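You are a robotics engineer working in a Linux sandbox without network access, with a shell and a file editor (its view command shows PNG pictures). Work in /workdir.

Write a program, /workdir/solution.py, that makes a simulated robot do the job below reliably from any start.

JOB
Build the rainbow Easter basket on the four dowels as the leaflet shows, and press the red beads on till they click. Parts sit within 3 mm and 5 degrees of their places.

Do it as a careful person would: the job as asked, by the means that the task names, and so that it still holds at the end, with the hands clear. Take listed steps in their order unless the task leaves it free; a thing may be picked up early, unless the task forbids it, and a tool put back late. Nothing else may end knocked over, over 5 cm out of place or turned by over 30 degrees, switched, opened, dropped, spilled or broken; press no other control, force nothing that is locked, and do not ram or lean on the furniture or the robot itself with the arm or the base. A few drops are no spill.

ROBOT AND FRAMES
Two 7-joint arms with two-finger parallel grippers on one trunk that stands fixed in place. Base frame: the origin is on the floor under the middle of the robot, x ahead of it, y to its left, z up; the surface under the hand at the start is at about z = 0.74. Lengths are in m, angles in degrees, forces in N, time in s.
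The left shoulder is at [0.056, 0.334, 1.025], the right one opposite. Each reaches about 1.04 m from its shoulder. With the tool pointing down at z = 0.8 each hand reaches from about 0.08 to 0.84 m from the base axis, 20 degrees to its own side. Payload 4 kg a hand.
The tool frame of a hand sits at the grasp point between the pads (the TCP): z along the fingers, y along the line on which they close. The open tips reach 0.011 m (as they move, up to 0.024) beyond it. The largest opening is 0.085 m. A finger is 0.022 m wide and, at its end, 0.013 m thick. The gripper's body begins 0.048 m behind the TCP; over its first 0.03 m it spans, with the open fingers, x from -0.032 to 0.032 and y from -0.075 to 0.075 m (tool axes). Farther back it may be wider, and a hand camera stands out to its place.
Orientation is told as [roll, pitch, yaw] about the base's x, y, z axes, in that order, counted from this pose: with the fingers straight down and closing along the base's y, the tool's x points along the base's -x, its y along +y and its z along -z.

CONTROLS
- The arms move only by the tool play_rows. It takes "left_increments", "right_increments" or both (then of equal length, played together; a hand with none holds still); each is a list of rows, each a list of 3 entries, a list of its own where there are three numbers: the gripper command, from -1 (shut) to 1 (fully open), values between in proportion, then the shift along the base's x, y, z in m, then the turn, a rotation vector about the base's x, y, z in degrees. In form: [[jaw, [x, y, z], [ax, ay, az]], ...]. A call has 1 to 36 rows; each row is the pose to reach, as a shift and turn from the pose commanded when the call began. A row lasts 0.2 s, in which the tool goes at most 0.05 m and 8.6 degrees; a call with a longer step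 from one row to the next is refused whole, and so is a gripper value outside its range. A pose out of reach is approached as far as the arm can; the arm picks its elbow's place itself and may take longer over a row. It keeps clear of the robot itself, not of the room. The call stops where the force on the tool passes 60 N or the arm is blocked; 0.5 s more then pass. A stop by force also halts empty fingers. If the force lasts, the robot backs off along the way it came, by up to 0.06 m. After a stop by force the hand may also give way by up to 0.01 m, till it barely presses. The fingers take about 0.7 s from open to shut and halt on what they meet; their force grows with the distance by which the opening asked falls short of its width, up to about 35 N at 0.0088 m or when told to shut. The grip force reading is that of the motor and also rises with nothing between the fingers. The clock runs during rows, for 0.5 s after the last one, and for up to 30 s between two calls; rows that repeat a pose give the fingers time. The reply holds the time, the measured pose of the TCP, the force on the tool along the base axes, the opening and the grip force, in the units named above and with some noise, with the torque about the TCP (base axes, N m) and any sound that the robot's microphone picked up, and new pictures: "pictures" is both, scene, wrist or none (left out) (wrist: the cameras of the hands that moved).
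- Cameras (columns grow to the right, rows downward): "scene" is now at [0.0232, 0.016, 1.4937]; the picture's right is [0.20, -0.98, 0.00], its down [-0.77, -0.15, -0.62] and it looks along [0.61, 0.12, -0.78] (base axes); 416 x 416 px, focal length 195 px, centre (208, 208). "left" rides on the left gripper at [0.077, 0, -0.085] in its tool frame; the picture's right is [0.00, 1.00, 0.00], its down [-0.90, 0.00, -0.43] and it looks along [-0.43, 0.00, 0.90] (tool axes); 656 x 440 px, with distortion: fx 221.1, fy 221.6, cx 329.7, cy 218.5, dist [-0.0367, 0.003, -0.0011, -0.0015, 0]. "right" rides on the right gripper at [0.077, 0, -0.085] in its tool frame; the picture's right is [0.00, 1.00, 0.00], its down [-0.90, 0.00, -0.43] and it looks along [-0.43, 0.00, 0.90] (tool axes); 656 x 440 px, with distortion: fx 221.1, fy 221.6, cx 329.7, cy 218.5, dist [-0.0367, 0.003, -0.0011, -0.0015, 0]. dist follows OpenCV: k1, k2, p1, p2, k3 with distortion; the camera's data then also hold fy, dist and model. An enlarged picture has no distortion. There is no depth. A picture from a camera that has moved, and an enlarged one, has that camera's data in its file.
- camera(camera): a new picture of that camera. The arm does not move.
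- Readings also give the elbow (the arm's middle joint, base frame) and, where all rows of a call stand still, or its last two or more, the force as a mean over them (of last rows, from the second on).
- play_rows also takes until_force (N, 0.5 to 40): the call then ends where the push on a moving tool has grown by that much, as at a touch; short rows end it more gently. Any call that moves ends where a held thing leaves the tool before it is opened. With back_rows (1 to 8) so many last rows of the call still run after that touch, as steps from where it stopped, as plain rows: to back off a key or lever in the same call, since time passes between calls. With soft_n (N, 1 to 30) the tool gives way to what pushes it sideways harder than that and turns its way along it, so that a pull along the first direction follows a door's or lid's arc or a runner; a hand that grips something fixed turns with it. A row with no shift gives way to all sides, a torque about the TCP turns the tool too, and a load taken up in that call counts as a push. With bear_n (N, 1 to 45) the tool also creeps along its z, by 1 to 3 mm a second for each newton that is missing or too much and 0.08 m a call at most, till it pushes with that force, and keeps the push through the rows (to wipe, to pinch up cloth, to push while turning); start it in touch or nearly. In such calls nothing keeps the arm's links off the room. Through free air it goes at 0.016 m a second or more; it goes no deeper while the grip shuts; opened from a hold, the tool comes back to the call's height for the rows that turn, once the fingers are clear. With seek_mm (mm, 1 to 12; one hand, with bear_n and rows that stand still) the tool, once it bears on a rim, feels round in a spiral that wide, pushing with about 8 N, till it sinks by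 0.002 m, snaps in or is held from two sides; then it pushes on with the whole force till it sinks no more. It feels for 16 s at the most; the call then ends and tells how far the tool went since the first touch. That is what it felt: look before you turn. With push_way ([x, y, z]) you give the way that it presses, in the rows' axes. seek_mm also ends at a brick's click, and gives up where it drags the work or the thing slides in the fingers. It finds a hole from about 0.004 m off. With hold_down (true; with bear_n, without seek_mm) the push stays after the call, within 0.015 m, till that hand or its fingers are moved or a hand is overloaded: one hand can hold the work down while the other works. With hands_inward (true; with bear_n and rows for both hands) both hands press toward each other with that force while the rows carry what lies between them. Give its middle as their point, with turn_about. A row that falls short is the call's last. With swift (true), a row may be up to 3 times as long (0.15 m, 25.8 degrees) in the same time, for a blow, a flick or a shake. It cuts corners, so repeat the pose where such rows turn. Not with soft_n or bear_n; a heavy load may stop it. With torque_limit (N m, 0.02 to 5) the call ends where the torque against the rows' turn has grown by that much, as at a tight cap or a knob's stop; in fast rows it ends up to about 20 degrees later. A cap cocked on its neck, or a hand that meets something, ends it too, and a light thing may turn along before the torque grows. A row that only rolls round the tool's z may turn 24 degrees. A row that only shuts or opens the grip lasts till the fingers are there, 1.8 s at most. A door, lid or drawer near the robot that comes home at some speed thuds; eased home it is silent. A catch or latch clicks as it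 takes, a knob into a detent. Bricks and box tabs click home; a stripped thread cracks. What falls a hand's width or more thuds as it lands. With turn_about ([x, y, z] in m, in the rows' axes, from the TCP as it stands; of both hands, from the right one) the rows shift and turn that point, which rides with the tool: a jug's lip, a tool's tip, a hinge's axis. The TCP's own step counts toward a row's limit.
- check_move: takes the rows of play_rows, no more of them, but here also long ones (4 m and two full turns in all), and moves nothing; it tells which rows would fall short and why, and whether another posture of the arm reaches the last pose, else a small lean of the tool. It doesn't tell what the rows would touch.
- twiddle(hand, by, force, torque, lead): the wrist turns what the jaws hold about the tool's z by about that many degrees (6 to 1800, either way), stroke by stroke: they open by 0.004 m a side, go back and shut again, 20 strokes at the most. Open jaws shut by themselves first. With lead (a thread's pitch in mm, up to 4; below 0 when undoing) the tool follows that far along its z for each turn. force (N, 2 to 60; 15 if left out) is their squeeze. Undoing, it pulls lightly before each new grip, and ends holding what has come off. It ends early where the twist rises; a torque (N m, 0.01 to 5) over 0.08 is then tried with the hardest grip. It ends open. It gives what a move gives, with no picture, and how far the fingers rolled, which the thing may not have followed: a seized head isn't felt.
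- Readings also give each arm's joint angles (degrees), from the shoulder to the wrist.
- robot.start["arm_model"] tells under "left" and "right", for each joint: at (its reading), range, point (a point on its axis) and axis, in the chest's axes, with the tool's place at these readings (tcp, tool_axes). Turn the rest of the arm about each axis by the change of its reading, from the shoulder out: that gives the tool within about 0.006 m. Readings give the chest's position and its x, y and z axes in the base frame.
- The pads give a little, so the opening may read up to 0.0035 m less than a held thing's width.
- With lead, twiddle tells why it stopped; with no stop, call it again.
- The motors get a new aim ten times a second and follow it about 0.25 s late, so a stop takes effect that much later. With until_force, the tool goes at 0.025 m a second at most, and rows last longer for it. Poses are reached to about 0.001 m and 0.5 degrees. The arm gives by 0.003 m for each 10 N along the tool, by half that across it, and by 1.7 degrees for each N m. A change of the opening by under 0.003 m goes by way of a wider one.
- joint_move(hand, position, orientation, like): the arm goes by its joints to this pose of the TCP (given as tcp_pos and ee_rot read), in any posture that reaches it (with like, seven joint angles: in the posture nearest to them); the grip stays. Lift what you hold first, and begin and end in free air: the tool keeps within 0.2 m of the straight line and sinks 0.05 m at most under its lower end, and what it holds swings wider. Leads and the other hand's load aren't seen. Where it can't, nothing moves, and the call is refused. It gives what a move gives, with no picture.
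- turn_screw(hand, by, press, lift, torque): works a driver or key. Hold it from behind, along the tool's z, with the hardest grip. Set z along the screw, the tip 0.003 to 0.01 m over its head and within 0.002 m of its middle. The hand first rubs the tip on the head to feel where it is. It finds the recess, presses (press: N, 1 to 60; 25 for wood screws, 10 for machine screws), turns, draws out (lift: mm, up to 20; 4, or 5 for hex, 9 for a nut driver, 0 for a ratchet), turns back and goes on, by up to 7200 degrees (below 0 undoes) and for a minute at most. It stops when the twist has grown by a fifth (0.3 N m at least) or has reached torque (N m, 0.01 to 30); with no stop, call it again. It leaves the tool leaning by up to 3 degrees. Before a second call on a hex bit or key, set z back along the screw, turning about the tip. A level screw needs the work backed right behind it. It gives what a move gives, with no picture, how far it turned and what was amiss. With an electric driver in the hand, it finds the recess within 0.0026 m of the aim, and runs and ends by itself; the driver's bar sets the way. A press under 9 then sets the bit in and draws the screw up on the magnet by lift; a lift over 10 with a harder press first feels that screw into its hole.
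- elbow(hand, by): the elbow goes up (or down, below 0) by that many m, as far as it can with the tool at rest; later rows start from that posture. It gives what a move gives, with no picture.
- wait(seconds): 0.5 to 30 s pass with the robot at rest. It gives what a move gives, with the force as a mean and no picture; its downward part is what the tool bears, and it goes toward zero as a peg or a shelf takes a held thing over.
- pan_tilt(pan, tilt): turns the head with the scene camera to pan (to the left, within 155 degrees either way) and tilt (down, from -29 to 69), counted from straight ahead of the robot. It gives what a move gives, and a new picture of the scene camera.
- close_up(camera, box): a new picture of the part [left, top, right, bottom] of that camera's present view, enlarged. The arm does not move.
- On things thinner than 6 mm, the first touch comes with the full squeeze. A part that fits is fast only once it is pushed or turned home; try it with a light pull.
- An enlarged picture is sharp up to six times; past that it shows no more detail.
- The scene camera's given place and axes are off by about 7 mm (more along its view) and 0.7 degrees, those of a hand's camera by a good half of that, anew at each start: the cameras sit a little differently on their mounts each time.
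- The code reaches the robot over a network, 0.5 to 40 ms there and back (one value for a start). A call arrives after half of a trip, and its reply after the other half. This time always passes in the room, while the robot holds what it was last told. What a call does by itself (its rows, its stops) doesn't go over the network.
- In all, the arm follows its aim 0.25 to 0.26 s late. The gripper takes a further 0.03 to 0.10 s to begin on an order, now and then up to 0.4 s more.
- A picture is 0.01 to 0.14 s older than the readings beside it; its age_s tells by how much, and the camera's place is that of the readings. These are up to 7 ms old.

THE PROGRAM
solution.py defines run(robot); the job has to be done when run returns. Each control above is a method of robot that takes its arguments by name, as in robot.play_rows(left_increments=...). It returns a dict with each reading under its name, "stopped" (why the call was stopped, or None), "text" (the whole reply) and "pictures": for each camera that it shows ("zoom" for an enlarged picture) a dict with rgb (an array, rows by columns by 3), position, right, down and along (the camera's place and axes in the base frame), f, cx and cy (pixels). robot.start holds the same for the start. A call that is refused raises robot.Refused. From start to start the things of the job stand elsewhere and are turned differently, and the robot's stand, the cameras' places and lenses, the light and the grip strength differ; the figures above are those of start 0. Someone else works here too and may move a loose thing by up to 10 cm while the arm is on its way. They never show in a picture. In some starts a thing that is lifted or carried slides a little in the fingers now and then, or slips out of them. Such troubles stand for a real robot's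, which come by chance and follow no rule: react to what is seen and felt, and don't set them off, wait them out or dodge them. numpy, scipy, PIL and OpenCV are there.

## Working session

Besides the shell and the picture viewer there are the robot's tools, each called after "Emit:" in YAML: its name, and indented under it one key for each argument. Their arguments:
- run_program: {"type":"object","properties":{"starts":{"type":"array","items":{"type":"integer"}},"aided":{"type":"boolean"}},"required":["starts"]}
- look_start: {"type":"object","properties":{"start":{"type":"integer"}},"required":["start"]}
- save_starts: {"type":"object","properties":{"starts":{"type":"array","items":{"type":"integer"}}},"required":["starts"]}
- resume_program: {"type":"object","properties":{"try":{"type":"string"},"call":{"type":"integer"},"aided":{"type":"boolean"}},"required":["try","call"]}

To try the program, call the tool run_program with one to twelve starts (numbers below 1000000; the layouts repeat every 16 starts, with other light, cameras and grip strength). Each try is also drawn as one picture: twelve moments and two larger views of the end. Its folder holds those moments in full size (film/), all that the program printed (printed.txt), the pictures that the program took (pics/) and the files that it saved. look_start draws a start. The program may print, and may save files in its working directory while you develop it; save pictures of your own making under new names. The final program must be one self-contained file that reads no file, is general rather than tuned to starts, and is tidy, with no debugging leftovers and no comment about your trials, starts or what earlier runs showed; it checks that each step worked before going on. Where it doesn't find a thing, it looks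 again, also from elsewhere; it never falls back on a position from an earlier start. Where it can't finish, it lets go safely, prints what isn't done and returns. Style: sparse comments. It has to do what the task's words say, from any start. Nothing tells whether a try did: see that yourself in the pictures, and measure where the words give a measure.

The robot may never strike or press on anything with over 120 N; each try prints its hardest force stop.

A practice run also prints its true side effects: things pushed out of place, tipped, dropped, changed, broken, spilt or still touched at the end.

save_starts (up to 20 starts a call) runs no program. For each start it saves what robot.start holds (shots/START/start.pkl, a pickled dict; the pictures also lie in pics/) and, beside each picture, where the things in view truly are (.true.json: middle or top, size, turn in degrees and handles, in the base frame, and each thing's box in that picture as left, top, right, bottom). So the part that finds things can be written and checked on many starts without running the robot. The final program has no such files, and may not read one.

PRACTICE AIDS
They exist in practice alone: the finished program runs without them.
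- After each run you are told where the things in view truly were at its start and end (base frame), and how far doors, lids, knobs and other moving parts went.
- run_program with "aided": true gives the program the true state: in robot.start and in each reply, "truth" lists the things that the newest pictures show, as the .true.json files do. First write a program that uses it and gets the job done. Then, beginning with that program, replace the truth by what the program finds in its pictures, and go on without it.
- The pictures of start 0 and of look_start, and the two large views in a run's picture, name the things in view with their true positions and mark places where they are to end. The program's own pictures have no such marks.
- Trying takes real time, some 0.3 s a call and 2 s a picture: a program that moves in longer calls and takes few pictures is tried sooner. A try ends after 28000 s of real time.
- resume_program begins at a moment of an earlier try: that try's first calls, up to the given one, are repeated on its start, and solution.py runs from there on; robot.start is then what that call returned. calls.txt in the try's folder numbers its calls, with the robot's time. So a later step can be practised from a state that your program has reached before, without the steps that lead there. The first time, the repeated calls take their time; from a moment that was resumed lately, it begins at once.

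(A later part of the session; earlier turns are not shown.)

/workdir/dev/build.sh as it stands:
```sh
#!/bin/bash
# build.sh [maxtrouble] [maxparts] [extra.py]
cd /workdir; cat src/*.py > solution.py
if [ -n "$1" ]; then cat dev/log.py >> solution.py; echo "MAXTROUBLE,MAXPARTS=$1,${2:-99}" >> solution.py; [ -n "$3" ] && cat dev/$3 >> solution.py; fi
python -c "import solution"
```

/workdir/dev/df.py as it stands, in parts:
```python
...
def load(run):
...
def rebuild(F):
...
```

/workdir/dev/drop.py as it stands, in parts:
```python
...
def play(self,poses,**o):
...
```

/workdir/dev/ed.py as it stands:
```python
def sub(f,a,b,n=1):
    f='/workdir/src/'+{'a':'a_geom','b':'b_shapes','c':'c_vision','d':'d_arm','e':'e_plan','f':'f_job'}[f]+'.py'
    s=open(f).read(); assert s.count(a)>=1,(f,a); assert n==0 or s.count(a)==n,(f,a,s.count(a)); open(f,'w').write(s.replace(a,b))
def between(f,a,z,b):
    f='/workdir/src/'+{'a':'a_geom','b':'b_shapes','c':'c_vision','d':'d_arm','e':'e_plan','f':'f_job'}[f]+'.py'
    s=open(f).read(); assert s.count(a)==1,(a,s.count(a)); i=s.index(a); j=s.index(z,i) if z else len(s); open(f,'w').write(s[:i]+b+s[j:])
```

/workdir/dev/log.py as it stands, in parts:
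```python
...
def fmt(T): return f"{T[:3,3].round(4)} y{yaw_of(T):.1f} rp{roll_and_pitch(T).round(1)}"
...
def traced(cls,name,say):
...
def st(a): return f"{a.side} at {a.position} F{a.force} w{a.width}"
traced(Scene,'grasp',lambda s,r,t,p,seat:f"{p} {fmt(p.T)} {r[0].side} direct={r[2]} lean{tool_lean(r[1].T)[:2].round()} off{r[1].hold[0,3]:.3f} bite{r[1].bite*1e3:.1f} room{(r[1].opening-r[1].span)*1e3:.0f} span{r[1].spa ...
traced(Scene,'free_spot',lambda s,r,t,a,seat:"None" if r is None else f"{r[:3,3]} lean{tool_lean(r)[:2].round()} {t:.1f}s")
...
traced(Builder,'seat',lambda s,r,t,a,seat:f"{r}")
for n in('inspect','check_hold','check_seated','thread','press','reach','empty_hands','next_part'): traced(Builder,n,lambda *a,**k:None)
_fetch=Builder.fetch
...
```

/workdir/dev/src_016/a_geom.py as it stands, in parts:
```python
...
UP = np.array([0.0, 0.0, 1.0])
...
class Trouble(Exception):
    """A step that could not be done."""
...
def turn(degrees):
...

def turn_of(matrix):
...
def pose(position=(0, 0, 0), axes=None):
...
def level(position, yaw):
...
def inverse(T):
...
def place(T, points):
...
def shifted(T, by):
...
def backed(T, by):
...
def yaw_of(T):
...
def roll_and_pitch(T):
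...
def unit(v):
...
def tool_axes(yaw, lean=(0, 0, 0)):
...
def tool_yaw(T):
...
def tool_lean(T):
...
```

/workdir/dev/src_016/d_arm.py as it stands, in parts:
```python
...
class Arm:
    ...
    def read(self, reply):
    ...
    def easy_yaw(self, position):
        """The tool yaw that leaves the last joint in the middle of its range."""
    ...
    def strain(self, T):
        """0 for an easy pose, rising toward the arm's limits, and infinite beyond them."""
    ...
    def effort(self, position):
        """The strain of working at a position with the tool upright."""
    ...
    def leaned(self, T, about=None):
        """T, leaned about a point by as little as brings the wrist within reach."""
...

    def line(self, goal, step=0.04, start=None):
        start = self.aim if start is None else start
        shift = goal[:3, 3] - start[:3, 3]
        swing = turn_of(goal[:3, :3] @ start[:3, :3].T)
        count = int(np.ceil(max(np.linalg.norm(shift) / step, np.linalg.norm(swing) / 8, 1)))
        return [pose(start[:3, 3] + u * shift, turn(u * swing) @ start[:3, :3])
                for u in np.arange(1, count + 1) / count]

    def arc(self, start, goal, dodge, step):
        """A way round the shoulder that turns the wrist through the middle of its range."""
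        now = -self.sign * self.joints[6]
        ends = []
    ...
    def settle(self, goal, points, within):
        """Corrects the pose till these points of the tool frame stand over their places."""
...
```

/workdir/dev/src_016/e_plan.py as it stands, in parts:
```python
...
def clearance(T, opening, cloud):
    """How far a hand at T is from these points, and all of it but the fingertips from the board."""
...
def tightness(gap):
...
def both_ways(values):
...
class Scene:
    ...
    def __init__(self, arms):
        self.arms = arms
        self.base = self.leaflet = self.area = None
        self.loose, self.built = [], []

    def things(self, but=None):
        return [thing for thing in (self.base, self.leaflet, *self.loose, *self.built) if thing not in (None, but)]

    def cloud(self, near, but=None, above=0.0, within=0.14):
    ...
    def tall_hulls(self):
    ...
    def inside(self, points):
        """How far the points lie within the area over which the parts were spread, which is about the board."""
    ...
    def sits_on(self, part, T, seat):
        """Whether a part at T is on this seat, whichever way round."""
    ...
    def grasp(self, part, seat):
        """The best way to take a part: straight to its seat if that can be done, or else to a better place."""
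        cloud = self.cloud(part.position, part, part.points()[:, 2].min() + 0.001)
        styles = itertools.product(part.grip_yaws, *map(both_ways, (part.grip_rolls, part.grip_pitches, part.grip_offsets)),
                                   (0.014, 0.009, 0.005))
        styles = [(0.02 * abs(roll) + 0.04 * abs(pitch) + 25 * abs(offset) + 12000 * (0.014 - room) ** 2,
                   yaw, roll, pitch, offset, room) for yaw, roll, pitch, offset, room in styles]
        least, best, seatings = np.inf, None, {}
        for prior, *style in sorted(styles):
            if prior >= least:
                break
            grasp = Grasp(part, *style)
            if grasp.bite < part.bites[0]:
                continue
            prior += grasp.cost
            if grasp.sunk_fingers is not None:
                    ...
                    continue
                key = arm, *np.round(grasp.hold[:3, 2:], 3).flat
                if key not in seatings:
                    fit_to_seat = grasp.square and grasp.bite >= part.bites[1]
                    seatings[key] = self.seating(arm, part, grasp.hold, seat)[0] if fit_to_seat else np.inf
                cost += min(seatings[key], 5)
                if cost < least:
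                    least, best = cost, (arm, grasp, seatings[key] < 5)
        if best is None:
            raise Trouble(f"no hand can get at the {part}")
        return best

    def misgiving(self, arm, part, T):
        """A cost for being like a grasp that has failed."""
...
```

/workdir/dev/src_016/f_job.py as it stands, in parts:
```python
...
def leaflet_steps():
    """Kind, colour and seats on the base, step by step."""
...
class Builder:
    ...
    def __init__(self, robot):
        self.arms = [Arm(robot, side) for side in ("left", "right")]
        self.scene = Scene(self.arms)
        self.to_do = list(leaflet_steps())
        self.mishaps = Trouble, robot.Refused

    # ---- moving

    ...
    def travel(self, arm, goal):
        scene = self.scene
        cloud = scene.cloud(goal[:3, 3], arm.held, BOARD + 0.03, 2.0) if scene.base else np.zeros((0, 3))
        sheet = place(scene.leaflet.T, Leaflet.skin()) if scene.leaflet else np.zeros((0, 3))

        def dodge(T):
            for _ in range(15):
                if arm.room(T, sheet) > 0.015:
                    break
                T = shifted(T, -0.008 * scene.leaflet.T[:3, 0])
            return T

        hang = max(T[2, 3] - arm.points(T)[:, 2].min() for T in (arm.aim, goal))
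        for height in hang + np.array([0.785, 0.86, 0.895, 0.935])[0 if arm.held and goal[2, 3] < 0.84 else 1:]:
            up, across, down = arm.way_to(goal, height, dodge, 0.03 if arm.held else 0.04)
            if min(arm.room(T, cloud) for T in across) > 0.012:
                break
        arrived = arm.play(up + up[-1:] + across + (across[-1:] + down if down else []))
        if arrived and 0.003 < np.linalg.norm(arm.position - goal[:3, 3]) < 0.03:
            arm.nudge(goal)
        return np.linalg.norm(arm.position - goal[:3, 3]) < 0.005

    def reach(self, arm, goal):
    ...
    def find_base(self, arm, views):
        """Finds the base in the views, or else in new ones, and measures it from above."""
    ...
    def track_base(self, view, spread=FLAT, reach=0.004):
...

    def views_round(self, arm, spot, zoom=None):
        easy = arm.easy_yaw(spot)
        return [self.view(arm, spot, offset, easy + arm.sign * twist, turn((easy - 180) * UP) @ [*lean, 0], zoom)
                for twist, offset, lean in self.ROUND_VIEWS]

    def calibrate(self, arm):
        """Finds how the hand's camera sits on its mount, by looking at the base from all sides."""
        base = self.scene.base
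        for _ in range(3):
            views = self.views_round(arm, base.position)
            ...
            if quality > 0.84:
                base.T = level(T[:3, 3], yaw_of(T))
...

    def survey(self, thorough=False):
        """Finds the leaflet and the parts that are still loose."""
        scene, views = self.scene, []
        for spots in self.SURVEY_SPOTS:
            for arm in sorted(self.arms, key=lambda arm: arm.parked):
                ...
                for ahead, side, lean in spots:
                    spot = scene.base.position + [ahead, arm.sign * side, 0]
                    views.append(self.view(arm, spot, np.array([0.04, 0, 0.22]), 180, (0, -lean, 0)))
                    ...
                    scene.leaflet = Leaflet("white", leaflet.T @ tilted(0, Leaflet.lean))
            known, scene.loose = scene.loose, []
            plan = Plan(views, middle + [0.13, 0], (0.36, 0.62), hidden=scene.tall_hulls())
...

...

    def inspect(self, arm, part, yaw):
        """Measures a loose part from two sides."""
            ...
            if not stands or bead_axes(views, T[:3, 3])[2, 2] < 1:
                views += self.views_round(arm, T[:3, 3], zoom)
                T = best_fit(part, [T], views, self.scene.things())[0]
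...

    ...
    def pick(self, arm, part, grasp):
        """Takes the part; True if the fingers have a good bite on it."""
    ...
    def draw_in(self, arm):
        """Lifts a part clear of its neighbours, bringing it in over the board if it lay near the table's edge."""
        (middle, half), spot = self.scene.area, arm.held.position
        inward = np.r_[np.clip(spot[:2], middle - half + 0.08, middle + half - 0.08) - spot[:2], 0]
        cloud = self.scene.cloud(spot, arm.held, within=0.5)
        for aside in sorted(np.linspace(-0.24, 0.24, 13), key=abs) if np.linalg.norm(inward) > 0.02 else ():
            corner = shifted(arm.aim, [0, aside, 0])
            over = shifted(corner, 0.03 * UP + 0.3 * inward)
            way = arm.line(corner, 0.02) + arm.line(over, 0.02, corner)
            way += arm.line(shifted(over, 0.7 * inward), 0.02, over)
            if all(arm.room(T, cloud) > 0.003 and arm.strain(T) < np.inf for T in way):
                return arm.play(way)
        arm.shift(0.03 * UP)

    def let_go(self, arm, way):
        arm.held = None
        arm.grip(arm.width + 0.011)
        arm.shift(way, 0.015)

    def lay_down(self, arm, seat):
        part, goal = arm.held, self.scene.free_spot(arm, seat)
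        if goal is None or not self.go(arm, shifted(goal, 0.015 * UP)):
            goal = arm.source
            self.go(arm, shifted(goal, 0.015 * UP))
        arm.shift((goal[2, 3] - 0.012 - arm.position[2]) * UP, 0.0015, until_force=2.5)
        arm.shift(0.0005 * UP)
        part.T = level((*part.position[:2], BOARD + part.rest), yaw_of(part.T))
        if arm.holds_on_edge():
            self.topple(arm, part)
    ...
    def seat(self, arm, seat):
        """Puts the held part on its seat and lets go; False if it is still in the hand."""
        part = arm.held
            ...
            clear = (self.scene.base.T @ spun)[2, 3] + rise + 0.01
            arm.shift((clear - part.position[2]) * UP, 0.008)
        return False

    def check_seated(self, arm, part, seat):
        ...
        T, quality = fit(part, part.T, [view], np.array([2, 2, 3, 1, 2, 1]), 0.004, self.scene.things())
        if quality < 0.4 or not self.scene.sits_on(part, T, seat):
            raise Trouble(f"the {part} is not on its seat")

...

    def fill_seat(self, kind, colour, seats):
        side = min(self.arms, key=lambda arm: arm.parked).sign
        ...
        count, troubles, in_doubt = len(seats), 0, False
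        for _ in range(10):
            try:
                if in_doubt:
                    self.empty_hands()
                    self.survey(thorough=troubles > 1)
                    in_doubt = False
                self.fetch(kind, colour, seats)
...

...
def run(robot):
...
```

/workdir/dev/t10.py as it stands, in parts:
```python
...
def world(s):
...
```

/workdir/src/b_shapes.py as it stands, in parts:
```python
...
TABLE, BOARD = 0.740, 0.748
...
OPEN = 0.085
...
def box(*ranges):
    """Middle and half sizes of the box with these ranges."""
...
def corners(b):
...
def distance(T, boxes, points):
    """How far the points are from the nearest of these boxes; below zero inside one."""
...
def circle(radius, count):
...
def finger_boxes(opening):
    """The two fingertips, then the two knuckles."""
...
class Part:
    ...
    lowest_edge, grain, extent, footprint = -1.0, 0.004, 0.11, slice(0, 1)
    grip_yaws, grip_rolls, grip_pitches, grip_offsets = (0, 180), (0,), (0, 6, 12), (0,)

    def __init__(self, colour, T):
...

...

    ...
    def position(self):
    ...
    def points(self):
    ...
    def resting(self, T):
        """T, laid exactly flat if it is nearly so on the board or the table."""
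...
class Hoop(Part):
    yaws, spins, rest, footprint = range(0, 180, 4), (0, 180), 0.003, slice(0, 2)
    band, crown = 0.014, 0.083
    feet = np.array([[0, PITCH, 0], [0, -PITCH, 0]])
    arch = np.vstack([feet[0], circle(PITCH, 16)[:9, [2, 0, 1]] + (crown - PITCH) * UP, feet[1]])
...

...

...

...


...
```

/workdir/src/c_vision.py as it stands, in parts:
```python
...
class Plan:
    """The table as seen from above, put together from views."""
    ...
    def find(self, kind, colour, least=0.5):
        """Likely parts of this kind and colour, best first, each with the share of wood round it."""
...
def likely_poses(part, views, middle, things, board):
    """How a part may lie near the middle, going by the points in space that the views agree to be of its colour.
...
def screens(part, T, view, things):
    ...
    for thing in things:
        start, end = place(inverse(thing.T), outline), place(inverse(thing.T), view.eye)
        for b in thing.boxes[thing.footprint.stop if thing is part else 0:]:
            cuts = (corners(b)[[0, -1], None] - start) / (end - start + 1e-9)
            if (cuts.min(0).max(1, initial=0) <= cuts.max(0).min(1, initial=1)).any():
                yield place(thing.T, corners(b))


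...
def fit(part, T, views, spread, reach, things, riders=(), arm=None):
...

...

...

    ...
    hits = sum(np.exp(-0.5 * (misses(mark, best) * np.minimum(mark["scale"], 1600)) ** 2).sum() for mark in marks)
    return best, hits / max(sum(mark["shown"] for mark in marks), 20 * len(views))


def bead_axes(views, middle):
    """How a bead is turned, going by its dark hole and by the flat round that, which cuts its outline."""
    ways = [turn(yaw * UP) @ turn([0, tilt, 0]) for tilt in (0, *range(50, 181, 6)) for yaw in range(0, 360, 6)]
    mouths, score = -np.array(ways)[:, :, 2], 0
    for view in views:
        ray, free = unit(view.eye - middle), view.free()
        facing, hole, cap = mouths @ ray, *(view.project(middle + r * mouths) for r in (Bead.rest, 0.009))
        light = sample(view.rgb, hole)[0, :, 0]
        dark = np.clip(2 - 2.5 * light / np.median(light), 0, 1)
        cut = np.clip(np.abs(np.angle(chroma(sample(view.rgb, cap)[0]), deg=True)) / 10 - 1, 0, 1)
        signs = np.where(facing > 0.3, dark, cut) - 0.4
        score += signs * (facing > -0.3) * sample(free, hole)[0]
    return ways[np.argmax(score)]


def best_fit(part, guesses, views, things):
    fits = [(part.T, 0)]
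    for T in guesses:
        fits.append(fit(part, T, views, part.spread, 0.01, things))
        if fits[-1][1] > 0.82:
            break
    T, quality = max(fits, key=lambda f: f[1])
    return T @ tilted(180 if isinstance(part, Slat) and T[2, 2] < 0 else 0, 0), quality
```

```bash
cd /workdir/dev; python - <<'E'
from ed import *
sub('b','''    grip_yaws, grip_rolls, grip_pitches, grip_offsets = (0, 180), (0,), (0, 6, 12), (0,)
''','''    proof = 0.55
    grip_yaws, grip_rolls, grip_pitches, grip_offsets = (0, 180), (0,), (0, 6, 12), (0,)
''')
sub('b','''    band, crown = 0.014, 0.083
''','''    band, crown, proof = 0.014, 0.083, 0.4
''')
sub('d','''    def line(self, goal, step=0.04, start=None):
        start = self.aim if start is None else start
        shift = goal[:3, 3] - start[:3, 3]
        swing = turn_of(goal[:3, :3] @ start[:3, :3].T)
        count = int(np.ceil(max(np.linalg.norm(shift) / step, np.linalg.norm(swing) / 8, 1)))
        return [pose(start[:3, 3] + u * shift, turn(u * swing) @ start[:3, :3])
                for u in np.arange(1, count + 1) / count]
''','''    def line(self, goal, step=0.04, start=None):
        start = self.aim if start is None else start
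        shift = goal[:3, 3] - start[:3, 3]
        swing = turn_of(goal[:3, :3] @ start[:3, :3].T)
        count = int(np.ceil(max(np.linalg.norm(shift) / step, np.linalg.norm(swing) / 8, 1)))
        return [pose(start[:3, 3] + u * shift, turn(u * swing) @ start[:3, :3])
                for u in np.arange(1, count + 1) / count]

    def keeps_clear(self, way, cloud, gap):
        return all(self.room(T, cloud) > gap for a, b in zip(way, way[1:]) for T in self.line(b, 0.014, a))
''')
sub('e','''        self.loose, self.built = [], []
''','''        self.loose, self.lost, self.built = [], [], []
''')
sub('e','''        return [thing for thing in (self.base, self.leaflet, *self.loose, *self.built) if thing not in (None, but)]
''','''        return [thing for thing in (self.base, self.leaflet, *self.loose, *self.built) if thing not in (None, but)]
''')
sub('e','''        """The best way to take a part: straight to its seat if that can be done, or else to a better place."""
''','''        """The best way, if any, to take a part: straight to its seat if that can be done, or else to a better place."""
''')
sub('e','''        least, best, seatings = np.inf, None, {}''','''        least, best, seatings = np.inf, (None, None, False), {}''')
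sub('e','''        if best is None:
            raise Trouble(f"no hand can get at the {part}")
        return best
''','''        return best

    def drag(self, part):
        """An arm, the pose of its shut fingers on a hemmed-in part, and the way that draws the part into the open."""
        cloud = self.cloud(part.position, part, part.points()[:, 2].min() + 0.002)
        others, skin = cKDTree(cloud), place(part.T, part.skin())

        def gap(way):
            return distance(shifted(part.T, way), part.boxes, cloud).min(initial=1.0)

        def freedom(way):
            outward = np.linalg.norm(part.position + way - self.base.position) if isinstance(part, Bead) else 0
            return np.minimum(others.query(skin + way)[0], 0.025).mean() + outward

        ways = [way for way in place(level((0, 0, 0), yaw_of(part.T)), circle(0.025, 12))
                if min(gap(way / 2), gap(way)) > min(gap(0 * way), 0) - 0.002]
        options = []
        for way in sorted(ways, key=freedom)[-1:]:
            for yaw, lean, ahead, offset in itertools.product(range(0, 360, 90), (0, 15, 30), (0, 0.007),
                                                              both_ways(part.grip_offsets[::2])):
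                axes = tool_axes(yaw_of(part.T) + yaw, lean * unit(np.cross(UP, way)))
                T = pose(place(part.T, [offset, 0, 0]) + ahead * unit(way), axes)
                tips = place(T, np.vstack([corners(b) for b in finger_boxes(0)[:2]]))
                lowest = tips[tips[:, 2] < tips[:, 2].min() + 0.001].mean(0)
                top = skin[np.linalg.norm(skin[:, :2] - T[:2, 3], axis=1) < 0.013, 2].max()
                T = shifted(T, np.r_[T[:2, 3], top] - lowest)
                room = min(clearance(P, 0, cloud) for P in (backed(T, 0.03), T, shifted(T, way / 2), shifted(T, way)))
                cost = tightness(room) + 0.04 * lean + 60 * ahead + 25 * abs(offset)
                options += [(cost + arm.strain(T) + self.misgiving(arm, part, T), arm, T, way) for arm in self.arms]
        cost, *best = min(options, key=lambda option: option[0], default=(np.inf,))
        if cost == np.inf:
            raise Trouble(f"no hand can get at the {part}")
        return best
''')
sub('f','''            if min(arm.room(T, cloud) for T in across) > 0.012:
''','''            if arm.keeps_clear((up or [arm.aim])[-1:] + across, cloud, 0.012):
''')
between('f','    def views_round(','    def calibrate','''    def views_round(self, arm, spot, back=0.0, zoom=None):
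        easy = arm.easy_yaw(spot)
        return [self.view(arm, spot, offset + back * UP, easy + arm.sign * twist,
                          turn((easy - 180) * UP) @ [*lean, 0], zoom) for twist, offset, lean in self.ROUND_VIEWS]

''')
sub('f','self.views_round(arm, T[:3, 3], zoom)','self.views_round(arm, T[:3, 3], zoom=zoom)')
between('f','            known, scene.loose = scene.loose, []','    def inspect','''            scene.loose = []
            plan = Plan(views, middle + [0.13, 0], (0.36, 0.62), hidden=scene.tall_hulls())
            for kind, colour, seats in self.to_do:
                scene.loose += [part for part in plan.find(kind, colour) if part.setting > 0.3
                                and (scene.area is None or scene.inside(part.position) > -0.12)][:len(seats)]
            if len(scene.loose) == sum(len(seats) for *_, seats in self.to_do) and not thorough:
                break
        if scene.area is None and scene.loose:
            spread = np.array([part.position for part in scene.loose])
            scene.area = box(*zip(spread.min(0), spread.max(0)))[:, :2]

    def take_stock(self, thorough):
        """After a trouble: finds everything anew, and hunts for the parts that a survey does not show."""
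        scene = self.scene
        arm = min(self.arms, key=lambda arm: arm.parked)
        view = self.view(arm, scene.base.position, np.array([0.07, 0, 0.22]), arm.easy_yaw(scene.base.position))
        if not self.track_base(view):
            self.find_base(arm, [view])
        missing = scene.loose + scene.lost
        self.survey(thorough)
        pairs = [(np.linalg.norm(new.position - old.position), new, old)
                 for new in scene.loose for old in missing if new.colour == old.colour]
        fresh = list(scene.loose)
        for gap, new, old in sorted(pairs, key=lambda pair: pair[0]):
            if new in fresh and old in missing:
                fresh.remove(new)
                missing.remove(old)
                new.failed = old.failed if gap < 0.02 else []
        scene.lost = []
        for part in missing:
            found = self.hunt(part, part.position) or self.hunt(part, scene.base.position)
            (scene.loose if found else scene.lost).append(part)

    def hunt(self, part, spot):
        """Finds a part near a spot, however it has fallen."""
        scene, spot = self.scene, np.r_[spot[:2], self.scene.base.position[2]]
        arm = min(self.arms, key=lambda arm: arm.effort(spot))
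        arm.opening = OPEN
        views = self.views_round(arm, spot, 0.06, spot + corners(box((-0.14, 0.14), (-0.14, 0.14), (0, 0.06))))
        guesses = likely_poses(part, views, spot[:2], scene.things(part), corners(np.c_[scene.area, [BOARD, 0]]))
        if part.colour == self.to_do[0][1] and np.linalg.norm(spot - scene.base.position) < 0.14:
            guesses += [scene.base.T @ seat for seat in self.to_do[0][2]]
        T, quality = best_fit(part, guesses, views, scene.things())
        if quality > part.proof:
            part.T = part.resting(T)
        return quality > part.proof

''')
between('f','        (middle, half), spot = self.scene.area','    def let_go','''        (middle, half), spot = self.scene.area, arm.held.position
        inward = np.r_[np.clip(spot[:2], middle - half + 0.08, middle + half + [1, -0.08]) - spot[:2], 0]
        cloud, tall = (self.scene.cloud(spot, arm.held, above, 0.5) for above in (0, BOARD + 0.03))
        for aside in sorted(np.linspace(-0.24, 0.24, 13), key=abs) if np.linalg.norm(inward) > 0.02 else ():
            corner = shifted(arm.aim, [0, aside, 0])
            over = shifted(corner, 0.03 * UP + 0.3 * inward)
            way = arm.line(corner, 0.02) + arm.line(over, 0.02, corner)
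            way += arm.line(shifted(over, 0.7 * inward), 0.02, over)
            if (max(map(arm.strain, way)) < np.inf and arm.keeps_clear(way, cloud, 0.003)
                    and arm.keeps_clear(way + [shifted(way[-1], 0.1 * UP)], tall, 0.02)):
                return arm.play(way)
        arm.shift(0.03 * UP)

    def drag(self, part):
        """Draws a part away from its neighbours with the fingertips."""
        arm, T, way = self.scene.drag(part)
        part.failed.append((arm, T))
        arm.opening = 0
        self.reach(arm, backed(T, 0.04))
        arm.settle(backed(T, 0.01), [[0, 0, 0.024]], 0.001)
        arm.shift(0.014 * T[:3, 2], 0.001, until_force=1.5)
        arm.shift(way, 0.003, bear_n=2, push_way=[0, 0, -1])
        arm.shift(-0.04 * T[:3, 2])
        part.T = shifted(part.T, way)

''')
sub('f','''            arm.shift((clear - part.position[2]) * UP, 0.008)
        return False
''','''            arm.shift((clear - part.position[2]) * UP, 0.008)
        raise Trouble(f"the {part} does not go on its dowels")
''')
sub('f','"""Puts the held part on its seat and lets go; False if it is still in the hand."""','"""Puts the held part on its seat and lets go; False if the hand can\'t bring it there as it holds it."""')
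between('f','''        if quality < 0.4 or not self.scene.sits_on''','    def fill_seat','''        if quality > 0.4 and self.scene.sits_on(part, T, seat):
            return
        if not (self.hunt(part, part.position) and self.scene.sits_on(part, part.T, seat)):
            raise Trouble(f"the {part} is not on its seat")

    # ---- the order of work

    def next_part(self, kind, colour):
        """The part to go on with: one that has fallen on something, or else the one nearest the busy hand."""
        parts = [part for part in self.scene.loose if part.colour == colour]
        if not parts:
            raise Trouble(f"no {colour} {kind.__name__.lower()} is to be seen")
        side = min(self.arms, key=lambda arm: arm.parked).sign
        return max(parts, key=lambda part: side * part.position[1] + 100 * max(part.position[2] - BOARD - 0.012, 0))

    def fetch(self, kind, colour, seats):
        """One go at the next part of a step."""
        scene = self.scene
        part = self.next_part(kind, colour)
        taken = [i for i, seat in enumerate(seats) if kind is not Bead and scene.sits_on(part, part.T, seat)]
        if not taken:
            arm, grasp, _ = scene.grasp(part, seats[0])
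            arm = arm or min(self.arms, key=lambda arm: arm.effort(part.position))
            self.inspect(arm, part, tool_yaw(grasp.T) if grasp else arm.easy_yaw(part.position))
            arm, grasp, direct = scene.grasp(part, seats[0])
            if not grasp:
                return self.drag(part)
            if not (self.pick(arm, part, grasp) and direct and self.seat(arm, seats[0])):
                return self.lay_down(arm, seats[0])
            self.check_seated(arm, part, seats[0])
        scene.loose.remove(part)
        scene.built.append(part)
        del seats[taken[0] if taken else 0]

    def empty_hands(self):
        """Leaves both hands open and high over everything."""
        for arm in self.arms:
            if arm.held:
                self.lay_down(arm, self.to_do[0][2][0])
            elif not arm.parked and arm.opening < OPEN:
                self.let_go(arm, -0.04 * arm.T[:3, 2])
            if arm.position[2] < 0.98:
                arm.play(arm.line(arm.leaned(shifted(arm.aim, (0.99 - arm.position[2]) * UP))))
            arm.opening = OPEN

''')
sub('f','''                    self.survey(thorough=troubles > 1)
''','''                    self.take_stock(thorough=troubles > 1)
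''')
sub('f','''        for _ in range(10):
            try:''','''        for _ in range(12):
            try:''')
s=open('log.py').read()
s=s.replace('''traced(Scene,'grasp',lambda s,r,t,p,seat:f"{p}''','''traced(Scene,'drag',lambda s,r,t,p:f"{p} {r[0].side} at {r[1][:3,3]} lean{tool_lean(r[1])[:2].round()} way {r[2]} {t:.1f}s")
traced(Scene,'grasp',lambda s,r,t,p,seat:f"NONE {p} {fmt(p.T)} {t:.1f}s" if not r[0] else f"{p}''')
s=s.replace("'next_part')","'next_part','take_stock','drag')")
open('log.py','w').write(s)
E
cd ..; dev/build.sh 8 99 drop.py; grep -E "grasp|hunt|TROUBLE" runs/016_start{115,124,107}/notes.txt | grep -B2 "no hand" | cut -c1-220
```

```text
runs/016_start115/notes.txt:[379 607s] hunt True green slat [0.3726 0.0257 0.7895] y117.8 rp[-1.3 -0.1] 14.1s
runs/016_start115/notes.txt:[379 607s] grasp green slat [0.3726 0.0257 0.7895] y117.8 rp[-1.3 -0.1] left direct=True lean[0. 0.] off0.006 bite3.5 room14 span0.0182 tw-18 0.1s
runs/016_start115/notes.txt:[385 627s] TROUBLE in grasp no hand can get at the green slat
--
runs/016_start124/notes.txt:[246 441s] grasp blue slat [ 0.6606 -0.1251  0.7525] y90.0 rp[ 0. -0.] right direct=True lean[ 0. -0.] off-0.012 bite3.5 room14 span0.0180 tw70 1.1s
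runs/016_start124/notes.txt:[256 458s] TROUBLE in travel the blue slat slipped out of the fingers
runs/016_start124/notes.txt:[271 477s] TROUBLE in grasp no hand can get at the blue slat
runs/016_start124/notes.txt:[308 556s] TROUBLE in grasp no hand can get at the blue slat
runs/016_start124/notes.txt:[342 629s] TROUBLE in grasp no hand can get at the blue slat
runs/016_start124/notes.txt:[376 706s] TROUBLE in grasp no hand can get at the blue slat
runs/016_start124/notes.txt:[409 781s] TROUBLE in grasp no hand can get at the blue slat
runs/016_start124/notes.txt:[442 857s] TROUBLE in grasp no hand can get at the blue slat
--
runs/016_start107/notes.txt:[606 857s] TROUBLE in travel the red bead slipped out of the fingers
runs/016_start107/notes.txt:[660 937s] hunt True red bead [0.3209 0.137  0.8284] y0.0 rp[-0. -0.] 3.8s
runs/016_start107/notes.txt:[660 937s] TROUBLE in grasp no hand can get at the red bead
runs/016_start107/notes.txt:[711 1020s] hunt True red bead [0.3208 0.137  0.8284] y0.0 rp[0. 0.] 3.8s
runs/016_start107/notes.txt:[711 1020s] TROUBLE in grasp no hand can get at the red bead
runs/016_start107/notes.txt:[762 1112s] hunt True red bead [0.3208 0.137  0.8282] y0.0 rp[ 0. -0.] 4.0s
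runs/016_start107/notes.txt:[762 1112s] TROUBLE in grasp no hand can get at the red bead
runs/016_start107/notes.txt:[809 1196s] hunt True red bead [0.3207 0.137  0.8282] y0.0 rp[0. 0.] 4.0s
runs/016_start107/notes.txt:[809 1196s] TROUBLE in grasp no hand can get at the red bead
runs/016_start107/notes.txt:[858 1288s] hunt True red bead [0.321  0.1371 0.8283] y0.0 rp[ 0. -0.] 3.7s
runs/016_start107/notes.txt:[858 1288s] TROUBLE in grasp no hand can get at the red bead
runs/016_start107/notes.txt:[908 1378s] hunt True red bead [0.3209 0.137  0.8283] y0.0 rp[-0. -0.] 3.9s
runs/016_start107/notes.txt:[908 1378s] TROUBLE in grasp no hand can get at the red bead
runs/016_start107/notes.txt:[958 1468s] hunt True red bead [0.3209 0.1368 0.8283] y0.0 rp[ 0. -0.] 3.7s
runs/016_start107/notes.txt:[958 1468s] TROUBLE in grasp no hand can get at the red bead
runs/016_start107/notes.txt:[1007 1554s] hunt True red bead [0.3209 0.1371 0.8284] y0.0 rp[0. 0.] 4.1s
runs/016_start107/notes.txt:[1007 1554s] TROUBLE in grasp no hand can get at the red bead
```

```bash
cd /workdir/dev; python - <<'E'
from ed import *
sub('c','''        start, end = place(inverse(thing.T), outline), place(inverse(thing.T), view.eye)
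''','''        there = T if thing is part else thing.T
        start, end = place(inverse(there), outline), place(inverse(there), view.eye)
''')
sub('c','yield place(thing.T, corners(b))','yield place(there, corners(b))')
sub('f','best_fit(part, guesses, views, scene.things())','best_fit(part, guesses, views, scene.things(part) + [part])')
sub('f','''        scene, views = self.scene, []
        for spots in self.SURVEY_SPOTS:''','''        scene, views, origin = self.scene, [], self.scene.base.position + next(self.stances)
        for spots in self.SURVEY_SPOTS:''')
sub('f','spot = scene.base.position + [ahead, arm.sign * side, 0]','spot = origin + [ahead, arm.sign * side, 0]')
sub('f','''        self.mishaps = Trouble, robot.Refused
''','''        self.mishaps = Trouble, robot.Refused
        self.stances = itertools.cycle([(0, 0, 0), (0, 0.04, 0), (-0.03, -0.04, 0)])
''')
E
cat > t24.py <<'E'
from df import *
from t10 import world
def case(run,n,edit=None):
    F=max([F for F in load(run) if any(v['pic'].get('n')==n for v in F['views']) and F['kind']!='Base'],key=lambda F:F['q'])
    part,things,_=rebuild(F); part.T=F['R']; sc=world(int(run[9:])%16); sc.base,sc.leaflet=things[:2]; sc.loose=things[2:]
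    if part not in things: sc.loose.append(part)
    if edit: edit(sc,part)
    t0=time.time(); print(run,part,part.position,part.position-sc.base.position,yaw_of(part.T),roll_and_pitch(part.T),'base yaw',yaw_of(sc.base.T))
    for i in range(3):
        seat=[s for k,c,s in leaflet_steps() if c==part.colour][0][0]
        g=sc.grasp(part,seat); print('  grasp',g[0] and (g[0].side,tool_lean(g[1].T),g[2]),round(time.time()-t0,1))
        if g[0]: break
        try: a,T,way=sc.drag(part)
        except Trouble as e: print(e); break
        print('  drag',a.side,T[:3,3]-part.position,tool_yaw(T),tool_lean(T),way,round(time.time()-t0,1)); part.T=shifted(part.T,way)
case('016_start115',386)
case('016_start107',661)
def beside(gap,yaw=0):
    def e(sc,p): p.T=sc.base.T@level((0,-.075-.009-gap,BOARD+.0045-sc.base.position[2]),yaw)
    return e
case('016_start115',386,beside(.001))
case('016_start115',386,beside(.008,4))
E
python t24.py
```

```text
016_start115 green slat [0.374 0.024 0.779] [ 0.028 -0.015  0.011] 117.25429231623818 [-6.992 10.203] base yaw 16.501254479088406
  grasp None 25.0
  drag right [ 0.018 -0.035  0.039] -152.74570768376185 [ 0. -0.  0.] [ 0.011 -0.022  0.   ] 26.1
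  grasp ('left', array([-1.435, -6.369,  0.   ]), False) 50.4
016_start107 red bead [0.321 0.137 0.828] [-0.033  0.06   0.061] 0.000797909370693201 [-0. -0.] base yaw -0.13967515482164822
  grasp None 7.4
  drag left [0.    0.    0.035] 90.00079790937069 [ 0. -0.  0.] [-0.     0.025  0.   ] 7.5
  grasp ('left', array([-5.196,  3.   ,  0.   ]), np.True_) 9.2
016_start115 green slat [ 0.37  -0.042  0.752] [ 0.024 -0.081 -0.015] 16.501254479088406 [ 0. -0.] base yaw 16.501254479088406
  grasp None 11.7
  drag right [-0.006 -0.008  0.029] -163.4987455209116 [ 0. -0.  0.] [ 0.018 -0.017  0.   ] 12.8
  grasp ('right', array([ 4.794,  1.42 , -0.   ]), np.True_) 21.4
016_start115 green slat [ 0.372 -0.048  0.752] [ 0.026 -0.088 -0.015] 20.50125447908841 [ 0. -0.] base yaw 16.501254479088406
  grasp None 11.4
  drag right [-0.042 -0.019  0.029] -69.49874552091161 [ 0. -0.  0.] [-0.016 -0.019  0.   ] 12.6
  grasp ('right', array([ 4.683,  1.751, -0.   ]), np.True_) 22.1
```

```bash
cd /workdir; dev/build.sh 9 99 drop.py; df -h /workdir | tail -1; du -sh runs
```

```text
/dev/vda        252G  4.2G   78G   6% /
2.6G	runs
```

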